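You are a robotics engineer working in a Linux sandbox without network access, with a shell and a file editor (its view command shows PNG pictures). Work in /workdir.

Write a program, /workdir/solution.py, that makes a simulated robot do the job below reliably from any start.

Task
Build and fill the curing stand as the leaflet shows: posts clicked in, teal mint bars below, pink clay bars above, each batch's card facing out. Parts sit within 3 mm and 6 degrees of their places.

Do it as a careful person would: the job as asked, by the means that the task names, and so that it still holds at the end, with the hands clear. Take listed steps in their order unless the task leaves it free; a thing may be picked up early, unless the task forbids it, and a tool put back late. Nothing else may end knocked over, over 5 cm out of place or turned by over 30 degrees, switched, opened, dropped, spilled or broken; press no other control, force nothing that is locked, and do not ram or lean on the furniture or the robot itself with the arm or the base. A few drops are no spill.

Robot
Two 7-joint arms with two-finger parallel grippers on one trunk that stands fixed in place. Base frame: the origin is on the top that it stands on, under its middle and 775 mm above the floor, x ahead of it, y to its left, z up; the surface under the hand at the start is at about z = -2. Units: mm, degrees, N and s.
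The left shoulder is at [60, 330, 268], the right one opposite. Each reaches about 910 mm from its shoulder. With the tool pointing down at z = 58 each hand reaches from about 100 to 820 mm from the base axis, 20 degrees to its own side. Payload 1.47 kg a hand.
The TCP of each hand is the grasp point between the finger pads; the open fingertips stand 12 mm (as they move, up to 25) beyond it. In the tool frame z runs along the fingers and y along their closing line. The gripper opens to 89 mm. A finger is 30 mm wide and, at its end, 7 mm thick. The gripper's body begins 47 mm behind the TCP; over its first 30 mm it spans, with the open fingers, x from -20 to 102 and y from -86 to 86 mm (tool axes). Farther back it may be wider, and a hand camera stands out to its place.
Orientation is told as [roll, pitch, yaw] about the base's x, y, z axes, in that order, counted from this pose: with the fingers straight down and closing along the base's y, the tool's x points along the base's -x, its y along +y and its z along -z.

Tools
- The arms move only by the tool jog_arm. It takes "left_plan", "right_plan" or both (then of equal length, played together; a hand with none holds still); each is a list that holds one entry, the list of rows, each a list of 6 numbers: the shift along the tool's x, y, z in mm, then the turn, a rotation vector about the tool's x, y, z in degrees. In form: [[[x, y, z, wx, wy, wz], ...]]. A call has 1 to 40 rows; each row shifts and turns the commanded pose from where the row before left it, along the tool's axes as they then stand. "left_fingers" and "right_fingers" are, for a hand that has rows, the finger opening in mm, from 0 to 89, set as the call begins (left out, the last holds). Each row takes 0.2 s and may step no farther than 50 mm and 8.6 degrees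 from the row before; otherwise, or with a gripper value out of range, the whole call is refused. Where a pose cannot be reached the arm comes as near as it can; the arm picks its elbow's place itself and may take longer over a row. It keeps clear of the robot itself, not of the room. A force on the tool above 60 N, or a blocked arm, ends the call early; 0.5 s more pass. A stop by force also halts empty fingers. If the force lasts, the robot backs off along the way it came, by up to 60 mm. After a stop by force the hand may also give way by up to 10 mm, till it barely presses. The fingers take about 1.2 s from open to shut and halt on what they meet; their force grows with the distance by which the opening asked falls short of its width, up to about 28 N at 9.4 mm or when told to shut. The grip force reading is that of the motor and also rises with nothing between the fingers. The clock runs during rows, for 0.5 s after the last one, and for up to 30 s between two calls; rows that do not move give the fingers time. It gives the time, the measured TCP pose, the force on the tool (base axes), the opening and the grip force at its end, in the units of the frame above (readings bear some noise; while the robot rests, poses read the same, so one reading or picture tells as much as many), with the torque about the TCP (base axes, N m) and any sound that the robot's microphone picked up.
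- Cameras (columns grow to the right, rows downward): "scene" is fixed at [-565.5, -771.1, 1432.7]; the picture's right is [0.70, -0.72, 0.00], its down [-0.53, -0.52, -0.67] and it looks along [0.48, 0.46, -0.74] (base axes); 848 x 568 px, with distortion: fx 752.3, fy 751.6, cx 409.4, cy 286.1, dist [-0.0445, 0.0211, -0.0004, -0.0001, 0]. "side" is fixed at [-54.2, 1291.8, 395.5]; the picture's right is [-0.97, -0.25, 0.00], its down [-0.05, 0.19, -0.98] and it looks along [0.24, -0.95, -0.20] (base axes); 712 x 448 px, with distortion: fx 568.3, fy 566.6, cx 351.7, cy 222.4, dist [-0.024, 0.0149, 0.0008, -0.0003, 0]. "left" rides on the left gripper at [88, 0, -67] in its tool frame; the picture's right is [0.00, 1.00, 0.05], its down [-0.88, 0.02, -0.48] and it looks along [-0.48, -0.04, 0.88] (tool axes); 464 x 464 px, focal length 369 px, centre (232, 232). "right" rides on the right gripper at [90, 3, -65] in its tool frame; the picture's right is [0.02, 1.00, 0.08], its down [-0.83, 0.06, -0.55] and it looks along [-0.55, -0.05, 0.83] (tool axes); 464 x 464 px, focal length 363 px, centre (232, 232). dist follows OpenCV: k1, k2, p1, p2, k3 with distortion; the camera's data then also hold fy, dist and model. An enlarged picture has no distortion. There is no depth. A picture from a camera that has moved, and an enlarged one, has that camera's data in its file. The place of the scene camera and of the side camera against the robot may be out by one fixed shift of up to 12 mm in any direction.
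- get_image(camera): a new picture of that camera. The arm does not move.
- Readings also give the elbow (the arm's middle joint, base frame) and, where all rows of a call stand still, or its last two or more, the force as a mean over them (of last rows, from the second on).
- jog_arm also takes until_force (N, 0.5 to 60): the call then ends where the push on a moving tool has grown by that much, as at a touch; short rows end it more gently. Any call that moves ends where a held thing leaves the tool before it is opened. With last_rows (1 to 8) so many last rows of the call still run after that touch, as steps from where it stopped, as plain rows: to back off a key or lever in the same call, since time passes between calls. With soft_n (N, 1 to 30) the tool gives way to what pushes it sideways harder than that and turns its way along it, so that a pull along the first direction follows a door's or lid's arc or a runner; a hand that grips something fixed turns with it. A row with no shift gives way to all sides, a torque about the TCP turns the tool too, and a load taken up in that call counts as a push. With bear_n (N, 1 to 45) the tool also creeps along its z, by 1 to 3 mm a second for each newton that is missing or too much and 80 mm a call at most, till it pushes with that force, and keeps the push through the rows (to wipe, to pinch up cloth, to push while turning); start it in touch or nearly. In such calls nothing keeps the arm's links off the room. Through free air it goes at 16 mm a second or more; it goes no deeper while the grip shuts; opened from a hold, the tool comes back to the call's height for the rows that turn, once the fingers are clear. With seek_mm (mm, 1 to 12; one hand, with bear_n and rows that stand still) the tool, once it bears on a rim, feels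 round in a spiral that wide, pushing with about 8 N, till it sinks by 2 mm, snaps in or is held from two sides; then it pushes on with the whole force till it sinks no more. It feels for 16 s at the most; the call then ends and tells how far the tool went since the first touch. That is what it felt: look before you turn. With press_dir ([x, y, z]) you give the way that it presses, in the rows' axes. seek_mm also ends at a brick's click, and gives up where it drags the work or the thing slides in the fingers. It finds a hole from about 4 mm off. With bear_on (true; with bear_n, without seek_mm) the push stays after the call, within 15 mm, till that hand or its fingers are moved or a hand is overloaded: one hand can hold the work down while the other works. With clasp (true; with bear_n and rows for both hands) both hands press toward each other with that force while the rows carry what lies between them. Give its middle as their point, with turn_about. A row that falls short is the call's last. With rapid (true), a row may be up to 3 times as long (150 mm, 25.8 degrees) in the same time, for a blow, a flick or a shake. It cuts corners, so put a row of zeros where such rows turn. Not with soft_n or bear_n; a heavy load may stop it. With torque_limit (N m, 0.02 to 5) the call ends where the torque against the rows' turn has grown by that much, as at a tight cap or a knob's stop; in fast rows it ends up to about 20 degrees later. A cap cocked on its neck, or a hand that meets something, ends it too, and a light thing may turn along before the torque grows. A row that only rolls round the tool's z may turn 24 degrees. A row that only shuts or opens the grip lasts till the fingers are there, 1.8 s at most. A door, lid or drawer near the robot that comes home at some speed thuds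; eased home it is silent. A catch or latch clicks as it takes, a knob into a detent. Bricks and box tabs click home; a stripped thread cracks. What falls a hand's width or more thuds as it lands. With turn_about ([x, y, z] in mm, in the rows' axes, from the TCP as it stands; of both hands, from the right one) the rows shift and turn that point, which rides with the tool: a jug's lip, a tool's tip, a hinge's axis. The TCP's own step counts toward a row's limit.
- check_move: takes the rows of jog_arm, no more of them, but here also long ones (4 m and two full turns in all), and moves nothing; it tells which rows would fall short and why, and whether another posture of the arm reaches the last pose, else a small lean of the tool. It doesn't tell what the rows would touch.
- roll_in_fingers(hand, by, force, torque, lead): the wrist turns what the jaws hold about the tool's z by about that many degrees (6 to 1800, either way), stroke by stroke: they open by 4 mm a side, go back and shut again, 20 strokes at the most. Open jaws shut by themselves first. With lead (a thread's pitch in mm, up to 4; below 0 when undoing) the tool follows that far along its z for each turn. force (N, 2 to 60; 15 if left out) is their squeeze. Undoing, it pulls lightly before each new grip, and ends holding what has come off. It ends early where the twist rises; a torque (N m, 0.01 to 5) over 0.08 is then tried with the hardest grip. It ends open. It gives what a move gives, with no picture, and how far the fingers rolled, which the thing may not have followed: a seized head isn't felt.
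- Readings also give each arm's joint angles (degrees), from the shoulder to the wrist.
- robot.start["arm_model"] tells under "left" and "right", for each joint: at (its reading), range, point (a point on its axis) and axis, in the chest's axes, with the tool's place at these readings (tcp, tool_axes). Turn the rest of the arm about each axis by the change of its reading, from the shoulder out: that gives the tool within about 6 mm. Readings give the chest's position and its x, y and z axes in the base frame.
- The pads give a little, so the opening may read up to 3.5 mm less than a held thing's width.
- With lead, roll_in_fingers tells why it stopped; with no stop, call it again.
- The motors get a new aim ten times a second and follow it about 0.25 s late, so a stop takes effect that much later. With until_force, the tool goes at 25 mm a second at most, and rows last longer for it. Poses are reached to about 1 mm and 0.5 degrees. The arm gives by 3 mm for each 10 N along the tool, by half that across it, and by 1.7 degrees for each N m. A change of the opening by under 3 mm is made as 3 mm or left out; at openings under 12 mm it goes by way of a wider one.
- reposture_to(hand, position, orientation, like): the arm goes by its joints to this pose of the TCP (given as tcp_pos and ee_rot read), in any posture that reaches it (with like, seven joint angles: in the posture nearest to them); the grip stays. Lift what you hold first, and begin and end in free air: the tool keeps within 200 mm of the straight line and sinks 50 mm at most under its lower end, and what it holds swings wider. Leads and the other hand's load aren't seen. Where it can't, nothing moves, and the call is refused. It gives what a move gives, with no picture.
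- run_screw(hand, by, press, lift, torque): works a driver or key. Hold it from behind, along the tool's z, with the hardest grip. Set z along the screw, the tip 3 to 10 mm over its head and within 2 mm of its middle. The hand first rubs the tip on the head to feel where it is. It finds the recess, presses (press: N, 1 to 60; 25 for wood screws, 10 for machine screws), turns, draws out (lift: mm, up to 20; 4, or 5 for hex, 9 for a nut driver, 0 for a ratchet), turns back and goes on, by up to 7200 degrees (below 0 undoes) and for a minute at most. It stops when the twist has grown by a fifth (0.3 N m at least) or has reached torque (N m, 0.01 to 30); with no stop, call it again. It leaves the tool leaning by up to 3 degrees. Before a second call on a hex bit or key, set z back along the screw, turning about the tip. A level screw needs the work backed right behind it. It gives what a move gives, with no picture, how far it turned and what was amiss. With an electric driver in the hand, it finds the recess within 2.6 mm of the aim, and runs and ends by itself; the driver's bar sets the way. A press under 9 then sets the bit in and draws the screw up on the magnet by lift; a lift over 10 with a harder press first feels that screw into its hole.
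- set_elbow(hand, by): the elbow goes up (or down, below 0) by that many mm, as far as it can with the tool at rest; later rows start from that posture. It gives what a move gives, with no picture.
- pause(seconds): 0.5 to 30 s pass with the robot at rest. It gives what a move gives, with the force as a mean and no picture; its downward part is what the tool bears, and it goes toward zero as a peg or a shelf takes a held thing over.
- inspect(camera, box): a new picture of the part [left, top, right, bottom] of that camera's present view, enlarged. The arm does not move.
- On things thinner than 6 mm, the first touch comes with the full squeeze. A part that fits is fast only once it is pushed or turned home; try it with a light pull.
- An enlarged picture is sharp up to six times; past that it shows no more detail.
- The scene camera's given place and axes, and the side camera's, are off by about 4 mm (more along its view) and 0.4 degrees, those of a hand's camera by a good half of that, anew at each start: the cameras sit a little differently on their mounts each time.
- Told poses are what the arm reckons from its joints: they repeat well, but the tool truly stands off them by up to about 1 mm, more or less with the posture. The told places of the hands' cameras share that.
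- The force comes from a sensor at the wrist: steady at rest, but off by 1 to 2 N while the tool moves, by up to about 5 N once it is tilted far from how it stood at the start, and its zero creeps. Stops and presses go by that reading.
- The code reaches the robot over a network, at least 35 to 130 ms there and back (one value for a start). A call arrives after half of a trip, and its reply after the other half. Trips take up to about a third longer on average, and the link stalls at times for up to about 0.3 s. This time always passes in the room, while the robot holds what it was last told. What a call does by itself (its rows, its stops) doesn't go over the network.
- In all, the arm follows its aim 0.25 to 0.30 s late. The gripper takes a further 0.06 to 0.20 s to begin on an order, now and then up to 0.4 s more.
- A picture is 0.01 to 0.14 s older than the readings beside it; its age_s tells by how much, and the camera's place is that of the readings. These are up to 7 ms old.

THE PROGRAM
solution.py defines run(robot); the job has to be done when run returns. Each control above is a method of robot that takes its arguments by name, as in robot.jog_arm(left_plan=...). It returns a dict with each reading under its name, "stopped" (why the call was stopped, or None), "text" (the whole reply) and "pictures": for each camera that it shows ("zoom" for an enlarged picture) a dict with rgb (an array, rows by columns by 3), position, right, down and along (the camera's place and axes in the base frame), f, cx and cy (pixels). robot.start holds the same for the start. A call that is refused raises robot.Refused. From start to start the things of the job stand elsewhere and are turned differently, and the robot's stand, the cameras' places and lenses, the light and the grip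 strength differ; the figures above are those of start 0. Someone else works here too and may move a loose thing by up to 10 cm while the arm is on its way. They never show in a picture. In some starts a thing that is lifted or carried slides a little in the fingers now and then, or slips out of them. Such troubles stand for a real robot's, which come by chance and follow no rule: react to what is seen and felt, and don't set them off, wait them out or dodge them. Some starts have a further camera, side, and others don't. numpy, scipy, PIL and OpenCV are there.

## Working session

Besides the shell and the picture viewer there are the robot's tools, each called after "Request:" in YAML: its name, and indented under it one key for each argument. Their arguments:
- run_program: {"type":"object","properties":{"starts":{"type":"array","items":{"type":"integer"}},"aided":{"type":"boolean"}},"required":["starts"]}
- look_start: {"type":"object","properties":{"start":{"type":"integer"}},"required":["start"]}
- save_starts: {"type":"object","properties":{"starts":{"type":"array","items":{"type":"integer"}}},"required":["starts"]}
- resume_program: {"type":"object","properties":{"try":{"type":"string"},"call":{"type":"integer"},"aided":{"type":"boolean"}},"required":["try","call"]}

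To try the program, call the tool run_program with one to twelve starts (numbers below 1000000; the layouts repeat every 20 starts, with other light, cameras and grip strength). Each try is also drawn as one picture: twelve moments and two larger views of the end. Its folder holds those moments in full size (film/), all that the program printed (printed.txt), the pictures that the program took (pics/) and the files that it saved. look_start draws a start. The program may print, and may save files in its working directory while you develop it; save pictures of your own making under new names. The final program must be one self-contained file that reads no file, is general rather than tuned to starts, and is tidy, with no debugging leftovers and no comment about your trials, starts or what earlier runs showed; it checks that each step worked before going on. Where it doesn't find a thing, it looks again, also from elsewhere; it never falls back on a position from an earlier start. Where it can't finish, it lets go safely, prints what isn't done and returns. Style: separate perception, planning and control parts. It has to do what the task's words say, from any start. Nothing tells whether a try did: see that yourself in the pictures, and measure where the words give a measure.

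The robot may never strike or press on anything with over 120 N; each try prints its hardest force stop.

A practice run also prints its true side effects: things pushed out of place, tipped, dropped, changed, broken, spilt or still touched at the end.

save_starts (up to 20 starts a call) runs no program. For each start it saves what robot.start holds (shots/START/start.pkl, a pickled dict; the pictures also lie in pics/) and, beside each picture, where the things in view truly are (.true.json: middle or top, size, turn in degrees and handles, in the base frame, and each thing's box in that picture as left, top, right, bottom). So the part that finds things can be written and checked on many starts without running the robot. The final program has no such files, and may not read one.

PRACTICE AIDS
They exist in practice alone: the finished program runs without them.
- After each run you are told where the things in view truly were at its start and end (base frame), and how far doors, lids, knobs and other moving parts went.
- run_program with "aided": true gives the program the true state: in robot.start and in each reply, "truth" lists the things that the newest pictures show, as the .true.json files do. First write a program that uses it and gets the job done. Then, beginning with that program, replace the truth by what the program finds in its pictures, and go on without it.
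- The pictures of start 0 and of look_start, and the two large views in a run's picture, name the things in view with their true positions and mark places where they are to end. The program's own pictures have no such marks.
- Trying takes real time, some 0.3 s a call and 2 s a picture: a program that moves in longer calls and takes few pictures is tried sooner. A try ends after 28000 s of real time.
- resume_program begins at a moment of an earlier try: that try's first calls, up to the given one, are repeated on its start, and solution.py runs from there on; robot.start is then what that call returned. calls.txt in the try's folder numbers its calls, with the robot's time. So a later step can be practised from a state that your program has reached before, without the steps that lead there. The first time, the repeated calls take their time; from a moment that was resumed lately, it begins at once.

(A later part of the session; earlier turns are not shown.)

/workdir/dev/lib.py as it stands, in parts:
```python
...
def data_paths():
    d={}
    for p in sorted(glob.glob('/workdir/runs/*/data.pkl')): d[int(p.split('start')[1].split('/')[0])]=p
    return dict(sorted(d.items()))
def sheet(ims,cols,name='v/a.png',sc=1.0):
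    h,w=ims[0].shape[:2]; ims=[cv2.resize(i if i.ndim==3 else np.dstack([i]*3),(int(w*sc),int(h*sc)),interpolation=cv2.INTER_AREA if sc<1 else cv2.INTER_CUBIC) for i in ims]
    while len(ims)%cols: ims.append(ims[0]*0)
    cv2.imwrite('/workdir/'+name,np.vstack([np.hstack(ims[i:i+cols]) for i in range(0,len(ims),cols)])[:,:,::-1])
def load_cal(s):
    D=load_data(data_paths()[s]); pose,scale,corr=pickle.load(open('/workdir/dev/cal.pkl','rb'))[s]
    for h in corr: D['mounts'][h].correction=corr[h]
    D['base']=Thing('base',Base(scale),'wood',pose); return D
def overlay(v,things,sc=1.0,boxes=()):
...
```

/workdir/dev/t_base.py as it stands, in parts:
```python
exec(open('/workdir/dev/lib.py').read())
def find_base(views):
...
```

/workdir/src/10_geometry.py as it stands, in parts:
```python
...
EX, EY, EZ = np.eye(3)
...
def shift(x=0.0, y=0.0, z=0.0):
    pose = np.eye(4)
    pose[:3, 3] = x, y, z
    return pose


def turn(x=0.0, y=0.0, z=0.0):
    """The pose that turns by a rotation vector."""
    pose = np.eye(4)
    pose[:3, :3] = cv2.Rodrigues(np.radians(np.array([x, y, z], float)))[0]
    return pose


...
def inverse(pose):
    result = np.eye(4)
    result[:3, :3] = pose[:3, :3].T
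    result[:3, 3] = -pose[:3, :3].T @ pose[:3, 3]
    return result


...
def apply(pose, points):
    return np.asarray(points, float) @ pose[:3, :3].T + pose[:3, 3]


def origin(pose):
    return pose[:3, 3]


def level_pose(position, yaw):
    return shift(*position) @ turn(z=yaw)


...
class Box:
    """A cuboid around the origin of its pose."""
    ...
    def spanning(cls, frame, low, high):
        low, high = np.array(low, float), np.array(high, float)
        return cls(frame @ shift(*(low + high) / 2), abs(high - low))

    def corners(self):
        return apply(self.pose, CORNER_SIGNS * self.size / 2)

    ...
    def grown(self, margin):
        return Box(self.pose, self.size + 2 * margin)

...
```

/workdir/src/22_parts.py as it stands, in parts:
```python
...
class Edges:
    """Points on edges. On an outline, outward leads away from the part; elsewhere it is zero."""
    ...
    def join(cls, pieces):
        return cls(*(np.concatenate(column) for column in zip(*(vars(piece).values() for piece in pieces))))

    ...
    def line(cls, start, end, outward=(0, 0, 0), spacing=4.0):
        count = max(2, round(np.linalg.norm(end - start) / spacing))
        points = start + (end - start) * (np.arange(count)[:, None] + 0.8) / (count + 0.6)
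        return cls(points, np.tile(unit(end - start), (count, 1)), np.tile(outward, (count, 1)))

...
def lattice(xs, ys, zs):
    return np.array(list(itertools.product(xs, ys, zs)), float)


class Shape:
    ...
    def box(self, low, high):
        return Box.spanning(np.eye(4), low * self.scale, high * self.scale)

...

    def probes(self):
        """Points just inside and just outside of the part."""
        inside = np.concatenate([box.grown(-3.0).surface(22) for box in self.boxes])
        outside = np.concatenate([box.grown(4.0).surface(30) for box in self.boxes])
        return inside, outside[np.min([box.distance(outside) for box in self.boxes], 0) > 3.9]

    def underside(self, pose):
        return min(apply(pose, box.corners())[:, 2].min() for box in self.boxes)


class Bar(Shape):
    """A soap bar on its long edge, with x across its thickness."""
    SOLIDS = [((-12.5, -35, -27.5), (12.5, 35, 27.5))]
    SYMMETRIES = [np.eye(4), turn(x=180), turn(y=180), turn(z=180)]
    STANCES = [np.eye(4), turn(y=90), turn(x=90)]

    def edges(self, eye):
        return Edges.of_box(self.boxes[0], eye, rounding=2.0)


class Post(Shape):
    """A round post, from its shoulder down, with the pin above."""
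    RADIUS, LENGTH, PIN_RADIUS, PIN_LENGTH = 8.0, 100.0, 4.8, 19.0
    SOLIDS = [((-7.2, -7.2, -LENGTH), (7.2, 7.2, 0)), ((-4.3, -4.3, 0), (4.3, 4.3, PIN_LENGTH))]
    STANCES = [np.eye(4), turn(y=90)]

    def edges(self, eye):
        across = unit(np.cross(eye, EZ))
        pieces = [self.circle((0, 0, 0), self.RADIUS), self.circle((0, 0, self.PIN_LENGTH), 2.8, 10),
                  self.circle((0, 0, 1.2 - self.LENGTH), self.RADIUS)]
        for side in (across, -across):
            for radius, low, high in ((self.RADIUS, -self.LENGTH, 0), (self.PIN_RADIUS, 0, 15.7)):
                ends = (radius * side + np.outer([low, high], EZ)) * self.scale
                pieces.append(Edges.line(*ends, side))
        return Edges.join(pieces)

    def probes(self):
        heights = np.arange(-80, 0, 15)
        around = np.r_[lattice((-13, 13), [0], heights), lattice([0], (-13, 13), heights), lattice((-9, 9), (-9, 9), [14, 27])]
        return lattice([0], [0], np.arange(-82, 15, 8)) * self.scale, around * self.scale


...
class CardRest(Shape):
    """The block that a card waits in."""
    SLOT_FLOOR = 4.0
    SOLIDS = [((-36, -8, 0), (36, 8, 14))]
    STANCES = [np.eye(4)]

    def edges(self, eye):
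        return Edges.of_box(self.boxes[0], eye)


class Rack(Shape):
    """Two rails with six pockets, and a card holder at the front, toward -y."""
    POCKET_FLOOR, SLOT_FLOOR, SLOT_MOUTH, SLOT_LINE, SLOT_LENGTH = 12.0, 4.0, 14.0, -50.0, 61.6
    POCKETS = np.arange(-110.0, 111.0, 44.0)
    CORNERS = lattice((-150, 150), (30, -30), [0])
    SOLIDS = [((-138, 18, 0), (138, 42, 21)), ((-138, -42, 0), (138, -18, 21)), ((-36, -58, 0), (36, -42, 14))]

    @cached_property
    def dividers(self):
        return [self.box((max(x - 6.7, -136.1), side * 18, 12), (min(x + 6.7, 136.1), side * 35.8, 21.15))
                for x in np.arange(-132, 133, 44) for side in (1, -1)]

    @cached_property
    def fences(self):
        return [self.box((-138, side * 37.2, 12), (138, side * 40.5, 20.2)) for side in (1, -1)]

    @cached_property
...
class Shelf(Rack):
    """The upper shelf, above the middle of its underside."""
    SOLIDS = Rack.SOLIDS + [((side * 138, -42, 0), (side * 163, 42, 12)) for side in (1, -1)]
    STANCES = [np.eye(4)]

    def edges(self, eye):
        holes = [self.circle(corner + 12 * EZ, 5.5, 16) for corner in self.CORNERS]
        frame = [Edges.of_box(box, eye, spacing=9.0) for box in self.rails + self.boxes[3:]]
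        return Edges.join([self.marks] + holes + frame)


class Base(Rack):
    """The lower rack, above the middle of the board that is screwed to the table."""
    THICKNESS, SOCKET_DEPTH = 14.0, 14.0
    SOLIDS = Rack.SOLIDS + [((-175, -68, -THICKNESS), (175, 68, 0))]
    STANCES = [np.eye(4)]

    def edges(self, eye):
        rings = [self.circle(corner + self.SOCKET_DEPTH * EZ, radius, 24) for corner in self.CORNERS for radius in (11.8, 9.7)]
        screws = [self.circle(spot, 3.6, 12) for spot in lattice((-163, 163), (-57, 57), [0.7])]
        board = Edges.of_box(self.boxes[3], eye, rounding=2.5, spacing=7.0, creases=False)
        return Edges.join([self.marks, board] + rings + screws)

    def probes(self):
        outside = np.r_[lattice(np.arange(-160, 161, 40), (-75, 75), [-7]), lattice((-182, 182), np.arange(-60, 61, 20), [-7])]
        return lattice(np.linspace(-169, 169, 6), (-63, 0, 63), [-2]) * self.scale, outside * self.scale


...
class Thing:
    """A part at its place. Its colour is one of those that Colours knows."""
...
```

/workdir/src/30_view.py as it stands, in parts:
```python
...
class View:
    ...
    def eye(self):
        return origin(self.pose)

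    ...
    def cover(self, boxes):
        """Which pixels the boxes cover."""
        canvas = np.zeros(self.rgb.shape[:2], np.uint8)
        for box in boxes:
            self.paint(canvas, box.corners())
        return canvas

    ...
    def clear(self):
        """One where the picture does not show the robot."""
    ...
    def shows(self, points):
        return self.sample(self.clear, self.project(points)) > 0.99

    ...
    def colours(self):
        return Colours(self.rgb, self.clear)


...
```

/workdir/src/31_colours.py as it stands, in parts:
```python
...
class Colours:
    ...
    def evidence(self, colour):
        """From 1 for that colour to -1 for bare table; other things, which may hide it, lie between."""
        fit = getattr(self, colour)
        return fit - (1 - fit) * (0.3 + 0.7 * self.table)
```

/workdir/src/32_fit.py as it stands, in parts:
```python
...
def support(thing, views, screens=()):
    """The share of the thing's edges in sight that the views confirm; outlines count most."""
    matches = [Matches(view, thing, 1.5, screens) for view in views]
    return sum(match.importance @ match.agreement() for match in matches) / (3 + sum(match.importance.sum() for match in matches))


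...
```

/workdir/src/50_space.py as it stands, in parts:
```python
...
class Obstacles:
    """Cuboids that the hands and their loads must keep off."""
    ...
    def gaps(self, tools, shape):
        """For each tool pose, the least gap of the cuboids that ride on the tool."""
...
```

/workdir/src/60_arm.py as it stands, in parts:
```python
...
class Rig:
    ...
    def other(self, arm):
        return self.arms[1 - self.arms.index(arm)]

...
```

View /workdir/v/a.png

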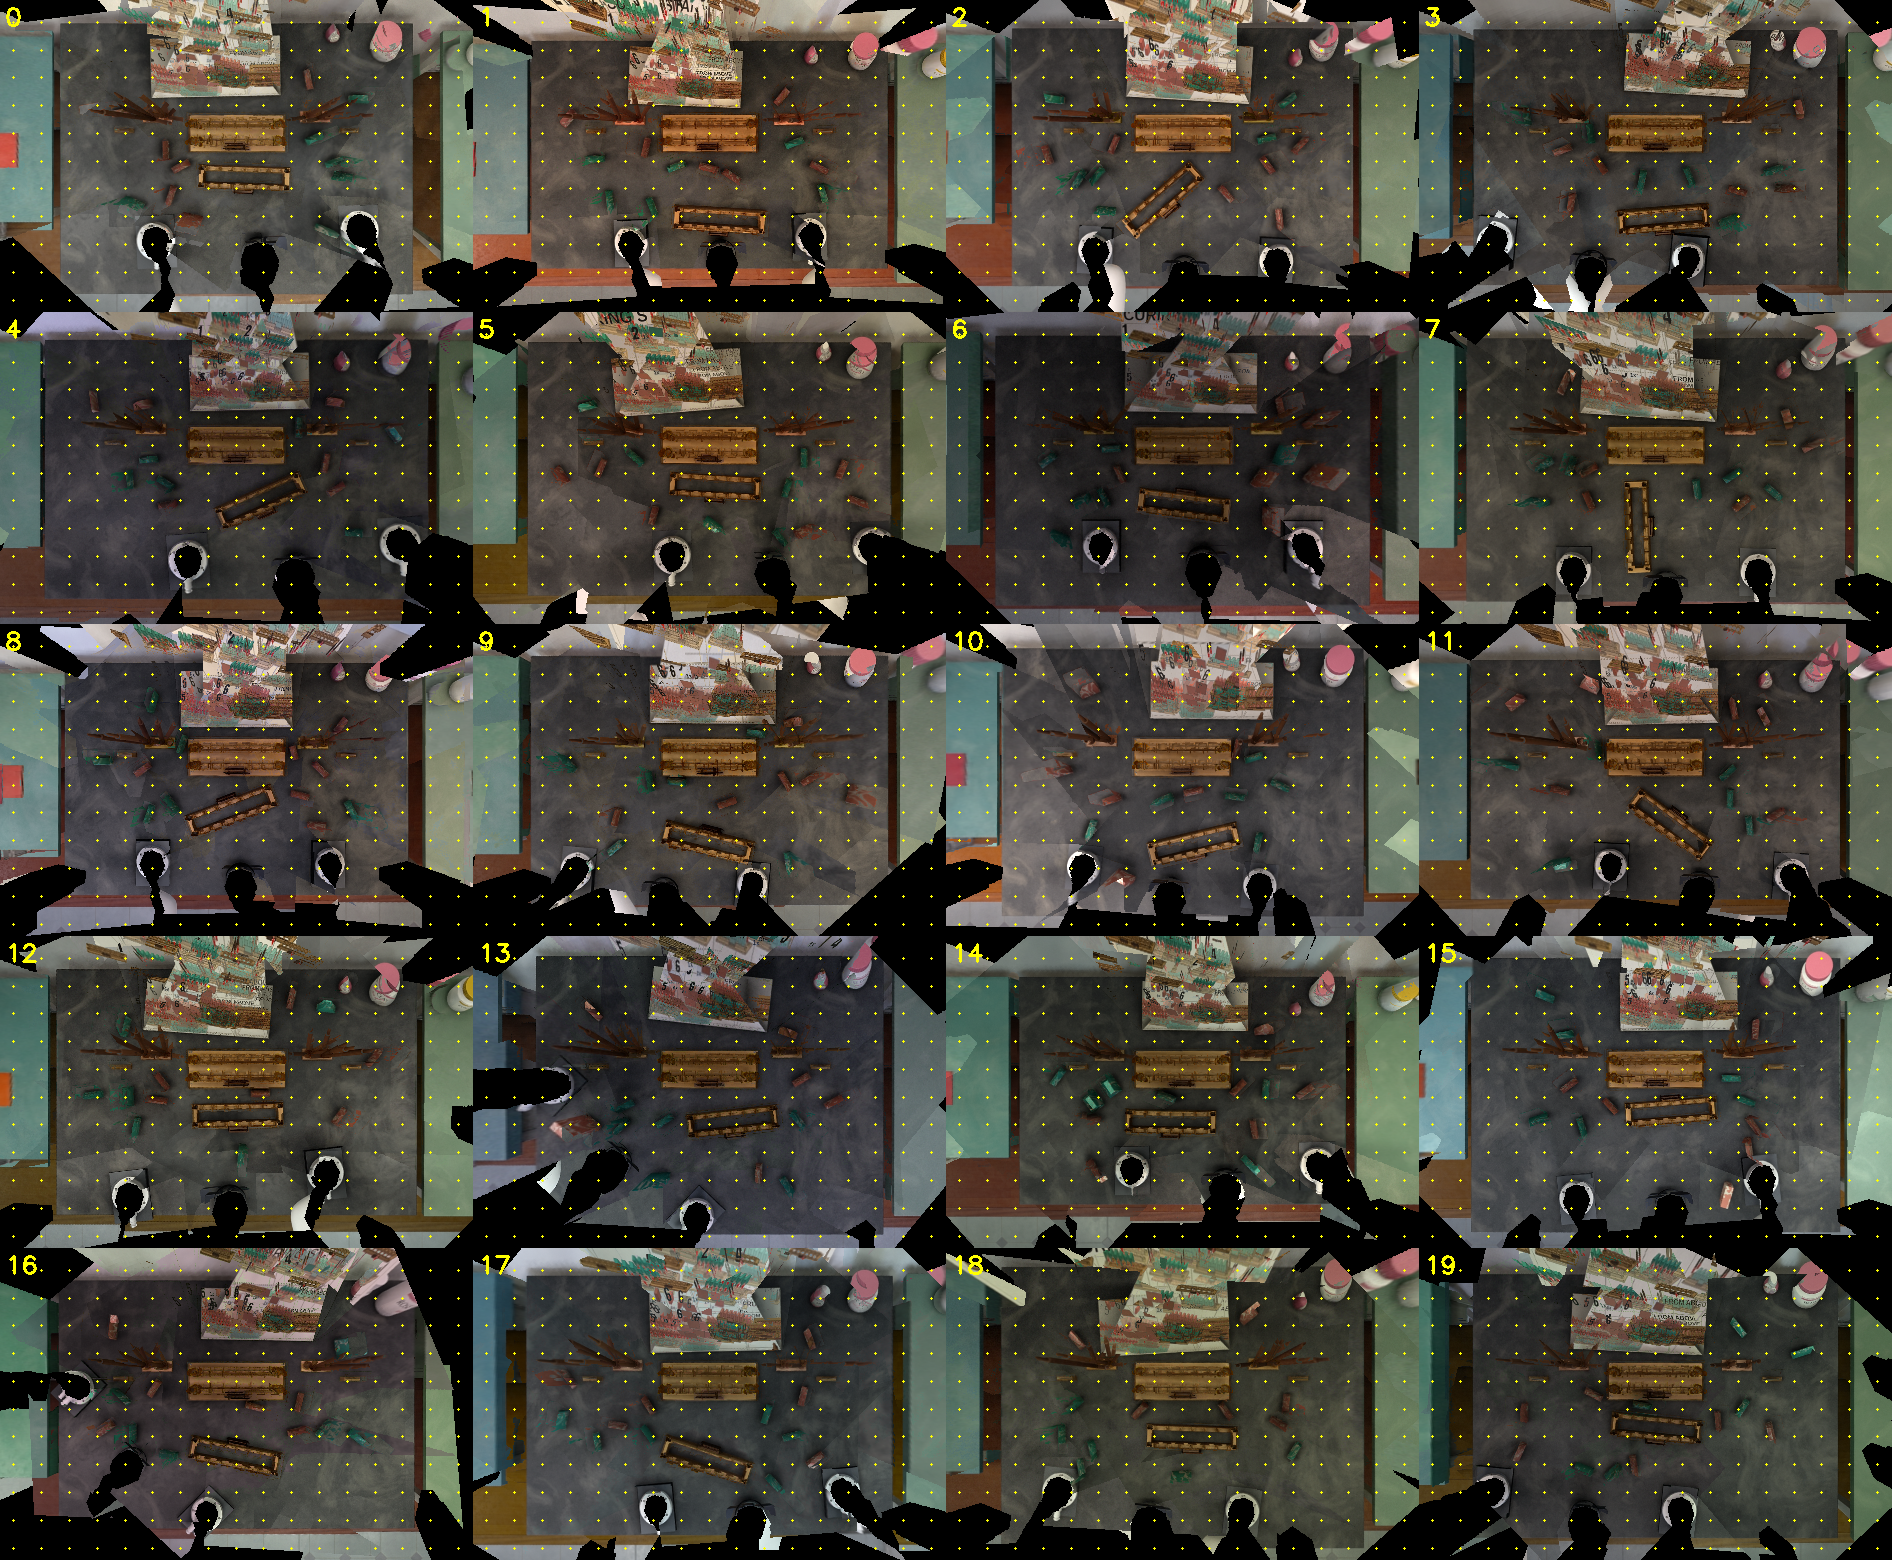

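```bash
cd /workdir && cat > src/33_search.py <<'E'
# ======================================================================================
# Perception: searching for things
# ======================================================================================

class Volume:
    """A grid of points in a cuboid, each with the mean of what the views say about it."""
    SPACING = np.array([3.0, 3.0, 4.0])

    def __init__(self, views, opinion, area, explained=()):
        self.frame = area.pose @ shift(*-area.size / 2) @ np.diag([*self.SPACING, 1])
        self.to_cells = np.linalg.inv(self.frame)
        counts = (area.size / self.SPACING).astype(int) + 1
        sums = np.zeros((*counts[::-1], 2), np.float32)
        for view in views:
            weight = view.clear * (1 - view.cover(explained)) * view.cover([area.grown(8)])
            picture = np.dstack([cv2.GaussianBlur(opinion(view.colours), (0, 0), 1.0) * weight, weight])
            matrix = view.matrix @ self.frame
            for level, layer in enumerate(sums if weight.any() else []):
                plane = np.c_[matrix[:, :2], matrix[:, 2] * level + matrix[:, 3]]
                layer += cv2.warpPerspective(picture, plane, counts[:2], flags=cv2.INTER_LINEAR | cv2.WARP_INVERSE_MAP)
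        self.seen = sums[..., 1].T
        self.values = sums[..., 0].T / np.maximum(self.seen, 1)

    def at(self, points):
        cells = np.rint(apply(self.to_cells, points)).astype(int)
        inside = ((cells >= 0) & (cells < self.values.shape)).all(-1)
        return inside * self.values[tuple(np.moveaxis(cells * inside[..., None], -1, 0))]

    @cached_property
    def filled(self):
        return apply(self.frame, np.argwhere(self.values > 0.3))

    def guesses(self, shape, turns, floor=None):
        """Poses at which the shape fills the volume and stands out, best first. With a floor, it rests on that."""
        inside, outside = shape.probes
        found = []
        for turned in turns:
            within, around = apply(turned, inside), apply(turned, outside)
            spots = np.concatenate([self.filled - probe for probe in within[[0, -1]]])
            if floor is None:
                spots = spots[::1 + len(spots) // 800]
            else:
                height = floor - shape.underside(turned)
                spots = spots[abs(spots[:, 2] - height) <= self.SPACING[2] / 2] * [1, 1, 0] + height * EZ
            for every in (len(within) // 4, 1):
                fill = self.at(spots[:, None] + within[every // 2::every]).mean(1)
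                spots, fill = spots[fill > 0.35], fill[fill > 0.35]
            scores = fill - 0.6 * self.at(spots[:, None] + around).mean(1)
            while len(scores) and scores.max() > 0.55:
                best = spots[scores.argmax()]
                found.append((scores.max(), shift(*best) @ turned))
                apart = np.linalg.norm(spots - best, axis=1) > 18
                spots, scores = spots[apart], scores[apart]
        poses = []
        for _, pose in sorted(found, key=lambda entry: -entry[0]):
            if all(np.linalg.norm(origin(pose) - origin(other)) > 16 for other in poses):
                poses.append(pose)
        return poses

    def score(self, thing):
        within, around = (self.at(apply(thing.pose, probes)).mean() for probes in thing.shape.probes)
        return within - 0.6 * around


def overlap(boxes, others):
    """How deep two sets of cuboids reach into each other; below zero they are apart."""
    return -Obstacles(others).gaps(np.eye(4), boxes)[0]


def search(kind, views, area, floor, solids, most, tumbled=False):
    """Up to so many things of a kind in the area, resting on the floor or, if tumbled, lying anyhow."""
    volume = Volume(views, lambda colours: colours.evidence(kind.colour), area)
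    shape, guesses = kind.shape, []
    for stance, yaws in shape.STANCES:
        poses = volume.guesses(shape, [turn(z=yaw) @ stance for yaw in yaws], floor)
        guesses += [(pose, RESTING) for pose in poses[:2 * most + 2]]
    if tumbled:
        for turns in np.array_split(ANY_TURNS, 8):
            guesses += [(pose, LOOSE) for pose in volume.guesses(shape, turns)[:most + 1]]
    rated = []
    for pose, spread in guesses:
        if overlap(kind.at(pose).boxes, solids) < 9:
            near = [view for view in views if view.shows(apply(pose, shape.probes[0])).mean() > 0.3]
            thing = fit(kind.at(pose), near, spread, screens=solids)
            rated.append((support(thing, near, solids) + 0.4 * volume.score(thing), thing))
    found = []
    for rating, thing in sorted(rated, key=lambda entry: -entry[0]):
        DEBUG.append((rating, thing))
        taken = solids + [box for other in found for box in other.boxes]
        if rating > 0.85 and len(found) < most and overlap(thing.boxes, taken) < 4:
            found.append(thing)
    return found


ANY_TURNS = np.array([turn(*vector) for vector in Rotation.random(1600, random_state=0).as_rotvec(degrees=True)])
DEBUG = []


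def find_base(views):
    """The rough place and scale of the base on the top that the robot stands on, or None."""
    volume = Volume(views, lambda colours: colours.evidence("wood"), Box.spanning(np.eye(4), (50, -750, 0), (900, 750, 9)))
    solid = ndimage.uniform_filter(volume.values[:, :, 1], 35)
    cells = np.argwhere(solid > max(solid.max() - 0.25, 0.3))[::2]
    spots = apply(volume.frame, np.c_[cells, np.full(len(cells), 2.2)])
    best, base = 0.8, None
    for size in np.arange(0.78, 1.2, 0.04) if len(spots) else []:
        shape = Base(np.array([size, size, 1]))
        for yaw in range(-180, 0, 3):
            within, around = (volume.at(spots[:, None] + apply(turn(z=yaw), probes)).mean(1) for probes in shape.probes)
            scores = within - 0.6 * around
            if scores.max() > best:
                best, base = scores.max(), Thing("base", shape, "wood", level_pose(spots[scores.argmax()], yaw))
    return base


def find_table(views, ground):
    """The table top as a slab, square to the frame on it under the base."""
    half = np.array([900.0, 750.0, 0.0])
    bare = Volume(views, lambda colours: colours.table, Box(ground, 2 * half))
    light = Volume(views, lambda colours: colours.light.astype(np.float32), Box(ground, 2 * half))
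    unseen = bare.seen[:, :, 0] < 0.9
    xs, ys = (np.arange(count) * 3.0 - start for count, start in zip(unseen.shape, half))

    def edge(places, share, least):
        beyond = places[(places > least) & (share.filled(0) < 0.4)]
        return beyond.min(initial=places.max())

    shares = np.ma.array(bare.values[:, :, 0], mask=unseen)
    across = shares[:, abs(ys + 50) < 280].mean(1)
    left, right = -edge(-xs, across, 450), edge(xs, across, 450)
    inner = (xs > left) & (xs < right)
    profile = np.ma.median(np.ma.array(light.values[:, :, 0], mask=unseen)[inner & (abs(xs) > 330)], axis=0).filled(9)
    rise = ndimage.gaussian_filter1d(np.minimum(profile, 0.6), 1.5, order=1)
    back = ys[np.argmax(rise * (ys > 250))]
    return Box.spanning(ground, (left, -edge(-ys, shares[inner].mean(0), 350), -40), (right, back, 0))


def find_leaflet(views, ground):
    """The middle of the leaflet's lower edge as a frame like that under the base, and its width."""
    paper = Volume(views, lambda colours: colours.white, Box.spanning(ground, (-450, 20, 0), (450, 330, 0)))
    xs, lines = np.arange(-420.0, 421.0, 3.0), []
    for yaw, back in itertools.product(range(-12, 13), range(70, 260, 3)):
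        frame = ground @ shift(y=back) @ turn(z=yaw)
        behind, before = (paper.at(apply(frame, lattice(xs, [y], [0]))) for y in (4, -4))
        lines.append(((behind - before).sum(), frame))
    frame = max(lines, key=lambda line: line[0])[1]
    white = np.max([paper.at(apply(frame, lattice(xs, [y], [0]))) for y in (6, 14)], 0) > 0.5
    labels, _ = ndimage.label(ndimage.binary_closing(white, np.ones(31)))
    if not labels.any():
        return None
    span = xs[labels == np.bincount(labels[labels > 0]).argmax()]
    return frame @ shift(x=span.mean()), np.ptp(span)


def find_clutter(views, table, explained):
    """Cuboids around whatever else stands on the table."""
    area = Box.spanning(table.pose, np.r_[12 - table.size[:2] / 2, table.size[2] / 2 + 2], np.r_[table.size[:2] / 2 - 12, 180])
    volume = Volume(views, lambda colours: 1 - colours.table, area, [box.grown(4) for box in explained])
    solid = volume.values > 0.75
    labels, count = ndimage.label(ndimage.binary_opening(solid[:, :, :8].all(2), np.ones((6, 6))))
    boxes = []
    for label in range(1, count + 1):
        cells = np.argwhere(labels == label)
        levels = np.cumprod(solid[labels == label].mean(0) > 0.15).sum()
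        low, high = np.r_[cells.min(0) - 2, 0] * volume.SPACING, np.r_[cells.max(0) + 2, levels + 2] * volume.SPACING
        boxes.append(Box.spanning(area.pose @ shift(*-area.size / 2), low, high))
    return boxes


E
python - <<'E'
s=open('/workdir/src/22_parts.py').read()
s=s.replace("    def probes(self):","    @cached_property\n    def probes(self):")
s=s.replace("STANCES = [np.eye(4), turn(y=90), turn(x=90)]","STANCES = [(stance, range(0, 180, 9)) for stance in (np.eye(4), turn(y=90), turn(x=90))]")
s=s.replace("STANCES = [np.eye(4), turn(y=90)]","STANCES = [(np.eye(4), [0]), (turn(y=90), range(0, 360, 6))]")
s=s.replace('''(36, 8, 14))]
    STANCES = [np.eye(4)]''','''(36, 8, 14))]
    STANCES = [(np.eye(4), range(0, 180, 5))]''')
s=s.replace('''for side in (1, -1)]
    STANCES = [np.eye(4)]''','''for side in (1, -1)]
    STANCES = [(np.eye(4), range(first, first + 180, 3)) for first in (0, 180)]''')
s=s.replace('''(175, 68, 0))]
    STANCES = [np.eye(4)]
''','''(175, 68, 0))]
''')
s=s.replace('''        return Edges.join([self.marks] + holes + frame)
''','''        return Edges.join([self.marks] + holes + frame)

    @cached_property
    def probes(self):
        inside = np.r_[lattice(np.linspace(-132, 132, 9), (-35, -25, 25, 35), [10]), lattice((-150, 150), (-12, 12), [10])]
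        outside = np.r_[lattice((-125, -90, -55, 55, 90, 125), (-52, -7, 7, 52), [10]), lattice((-172, 172), (-25, 0, 25), [10])]
        return inside * self.scale, outside * self.scale
''')
open('/workdir/src/22_parts.py','w').write(s)
E
cat > dev/t_search.py <<'E'
exec(open('/workdir/dev/lib.py').read())
ims=[]
for s in (map(int,sys.argv[1:]) if sys.argv[1:] else data_paths()):
    D=load_cal(s); b=D['base']; sc=b.shape.scale; V=[v for v in D['views'] if v.tag in('first','survey','cal')]; T=D['truth']
    ground=b.pose@shift(z=-14*sc[2]); floor=ground[2,3]; t=[time.time()]
    table=find_table(V,ground); lf,w=find_leaflet(V,ground); t.append(time.time())
    leaf=[Box.spanning(lf@turn(x=-18),(-w/2-5,0,0),(w/2+5,150,.78*w))]
    solids=b.boxes+leaf; area=lambda h:Box(table.pose@shift(z=20+h/2-5),np.r_[table.size[:2],h]); found=[]; msg=''
    for kind,n,h,fl in ((Thing('upper shelf',Shelf(sc),'wood'),1,30,0),(Thing('mint soap bar',Bar(sc),'mint'),6,90,0),(Thing('clay soap bar',Bar(sc),'clay'),6,90,0),(Thing('shelf post',Post(sc),'brown'),4,160,4),(Thing('card',CardRest(sc),'wood'),2,30,0)):
        DEBUG.clear(); F=search(kind,V,area(h),floor+fl*sc[2],solids,n); t.append(time.time()); found+=F
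        rej=[r for r,x in DEBUG if x not in F and overlap(x.boxes,solids+[q for f in F for q in f.boxes])<4]
        solids=solids+[q for f in F for q in f.boxes]
        tt=[x for x in T if kind.name in x['name']]
        off=np.array([0,-8*sc[0],0]) if 'upper' in kind.name else np.zeros(3)
        err=max([min([np.linalg.norm((apply(f.pose,off)-x['centre'])[:3 if 'bar' in kind.name else 2]) for f in F]+[99]) for x in tt])
        msg+=' | %d e%.1f %.2f/%.2f'%(len(F),err,min([r for r,x in DEBUG if x in F]+[9]),max(rej+[0]))+('!!' if len(F)<n or err>2.5 else '')
    cl=find_clutter(V,table,solids); t.append(time.time())
    c=apply(inverse(ground),table.corners())/sc
    print(s,msg,'tab',c.min(0)[:2].round(),c.max(0)[:2].round(),'lf %d'%w,len(cl),np.diff(t).round(1))
    ims+=[overlay(v,found,1,leaf+cl+[table]) for v in V[1:2]]
sheet(ims[:20],5,sc=.8)
E
python dev/t_search.py
```

```text
0  | 1 e0.8 1.46/0.00 | 6 e1.6 1.03/0.00 | 6 e1.6 1.04/0.62 | 4 e1.3 1.05/0.89 | 2 e1.1 0.98/0.00 tab [-637. -580.] [637. 397.] lf 426 1 [0.6 2.9 2.8 3.6 1.  1.  0.6]
1  | 1 e0.7 1.44/0.00 | 6 e1.2 1.15/0.00 | 6 e1.2 1.18/0.59 | 4 e0.1 1.12/0.96 | 2 e0.6 1.04/0.00 tab [-643. -485.] [643. 333.] lf 426 4 [0.6 2.5 3.4 4.6 1.1 1.3 0.7]
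2  | 1 e0.8 1.36/0.00 | 6 e1.4 1.11/0.00 | 6 e1.4 1.14/0.00 | 4 e0.7 1.24/1.05 | 1 e99.0 1.09/0.00!! tab [-617. -724.] [614. 380.] lf 459 7 [0.7 3.5 3.9 4.8 1.4 1.7 1. ]
3  | 1 e0.8 1.47/0.00 | 6 e0.9 1.15/0.00 | 6 e1.3 1.00/0.52 | 4 e0.4 1.12/0.78 | 2 e0.5 1.02/0.00 tab [-658. -545.] [658. 375.] lf 438 4 [0.7 3.3 2.9 4.1 1.4 1.4 0.7]
4  | 1 e0.2 1.27/0.00 | 6 e3.3 1.05/0.00!! | 6 e2.5 1.07/0.00 | 4 e0.3 1.06/1.01 | 1 e99.0 1.09/0.00!! tab [-692. -553.] [696. 383.] lf 381 4 [0.7 3.1 3.3 3.8 1.2 1.1 0.6]
5  | 1 e0.7 1.42/0.00 | 6 e1.2 1.19/0.00 | 6 e1.1 1.14/0.56 | 4 e0.7 1.16/0.00 | 2 e1.0 1.06/0.00 tab [-658. -541.] [658. 371.] lf 441 4 [0.7 3.1 2.8 3.4 1.3 1.2 0.6]
6  | 1 e0.2 1.37/0.00 | 6 e1.1 1.04/0.00 | 6 e2.0 1.12/0.71 | 4 e0.7 0.99/0.92 | 1 e99.0 1.00/0.00!! tab [-711. -576.] [681. 397.] lf 444 6 [0.6 3.  2.9 3.8 1.1 1.2 0.6]
7  | 1 e1.5 1.38/0.00 | 6 e1.8 1.01/0.00 | 6 e1.9 1.08/0.12 | 4 e0.9 1.08/0.66 | 1 e99.0 1.08/0.00!! tab [-682. -565.] [685. 607.] lf 501 10 [0.6 2.9 8.8 7.7 1.4 1.5 1. ]
8  | 1 e0.1 1.42/0.00 | 6 e1.5 1.17/0.00 | 6 e1.3 1.17/0.58 | 3 e0.6 1.17/0.77!! | 0 e99.0 9.00/0.00!! tab [-621. -494.] [621. 342.] lf 426 5 [0.6 3.  3.5 4.9 1.  1.2 0.6]
9  | 1 e1.6 1.43/0.00 | 6 e1.3 1.05/0.00 | 6 e1.4 1.13/0.59 | 4 e0.6 1.20/1.12 | 2 e0.7 1.10/0.00 tab [-646. -678.] [646. 366.] lf 489 6 [0.6 2.7 3.9 5.  1.4 1.5 0.9]
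10  | 1 e0.8 1.43/0.00 | 6 e1.4 1.07/0.00 | 6 e1.0 1.13/0.58 | 4 e0.8 1.06/0.62 | 2 e0.8 0.95/0.00 tab [-652. -724.] [652. 394.] lf 468 5 [0.6 2.6 3.8 5.4 1.6 1.3 0.9]
11  | 1 e1.9 1.42/0.00 | 6 e2.2 1.08/0.00 | 6 e2.9 1.05/0.46!! | 4 e1.9 1.07/0.81 | 1 e99.0 1.08/0.00!! tab [-668. -509.] [665. 353.] lf 432 4 [0.6 2.8 2.4 3.8 1.1 1.3 0.7]
12  | 1 e0.9 1.45/0.00 | 6 e1.4 1.15/0.00 | 6 e1.1 1.15/0.59 | 4 e0.8 1.12/0.95 | 2 e1.0 1.06/0.00 tab [-651. -523.] [651. 363.] lf 435 4 [0.6 3.3 2.3 3.1 1.  1.1 0.6]
13  | 1 e0.9 1.44/0.00 | 6 e1.9 1.12/0.00 | 6 e1.6 1.16/0.61 | 4 e0.6 1.01/0.71 | 2 e0.7 1.11/0.00 tab [-672. -597.] [631. 409.] lf 432 7 [0.5 3.  2.5 3.8 1.2 1.3 0.5]
14  | 1 e0.1 1.43/0.00 | 6 e1.1 0.96/0.00 | 5 e99.0 1.08/0.54!! | 4 e0.5 1.15/0.84 | 2 e99.0 0.89/0.00!! tab [-589. -486.] [589. 334.] lf 429 5 [0.6 3.2 2.7 3.  0.9 1.2 0.5]
15  | 1 e1.3 1.41/0.00 | 6 e2.2 1.03/0.00 | 6 e2.0 1.15/0.60 | 4 e1.5 1.09/0.66 | 2 e1.6 1.06/0.00 tab [-665. -759.] [668. 401.] lf 423 3 [0.6 3.2 2.6 3.8 1.2 1.2 0.8]
16  | 1 e0.3 1.46/0.00 | 6 e1.9 1.08/0.00 | 6 e1.7 1.11/0.00 | 4 e0.2 1.03/0.88 | 2 e1.1 1.11/0.00 tab [-642. -529.] [642. 366.] lf 432 3 [0.6 2.5 3.1 4.2 0.9 1.3 0.6]
17  | 1 e0.5 1.36/0.00 | 6 e1.4 1.11/0.00 | 6 e1.5 1.17/0.52 | 4 e1.1 1.02/0.53 | 1 e99.0 1.05/0.00!! tab [-663. -554.] [660. 383.] lf 480 5 [0.6 2.7 3.9 5.  1.3 1.2 0.7]
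18  | 1 e0.3 1.46/0.00 | 6 e1.3 0.91/0.23 | 6 e1.1 1.05/0.61 | 4 e0.6 1.11/0.80 | 2 e0.8 0.95/0.89 tab [-654. -738.] [654. 414.] lf 474 5 [0.6 3.  3.5 4.7 1.5 1.4 0.9]
19  | 1 e0.6 1.40/0.00 | 6 e1.5 1.04/0.00 | 6 e1.4 1.14/0.63 | 4 e0.4 1.05/1.03 | 2 e1.0 1.12/0.00 tab [-660. -563.] [660. 386.] lf 483 4 [0.6 2.9 4.  4.7 1.  1.2 0.6]
34  | 1 e0.8 1.46/0.00 | 6 e0.9 1.04/0.00 | 6 e1.1 1.09/0.00 | 4 e0.7 1.04/0.56 | 2 e0.4 0.95/0.00 tab [-588. -485.] [588. 333.] lf 384 3 [0.6 3.1 2.1 2.5 1.1 1.1 0.5]
```

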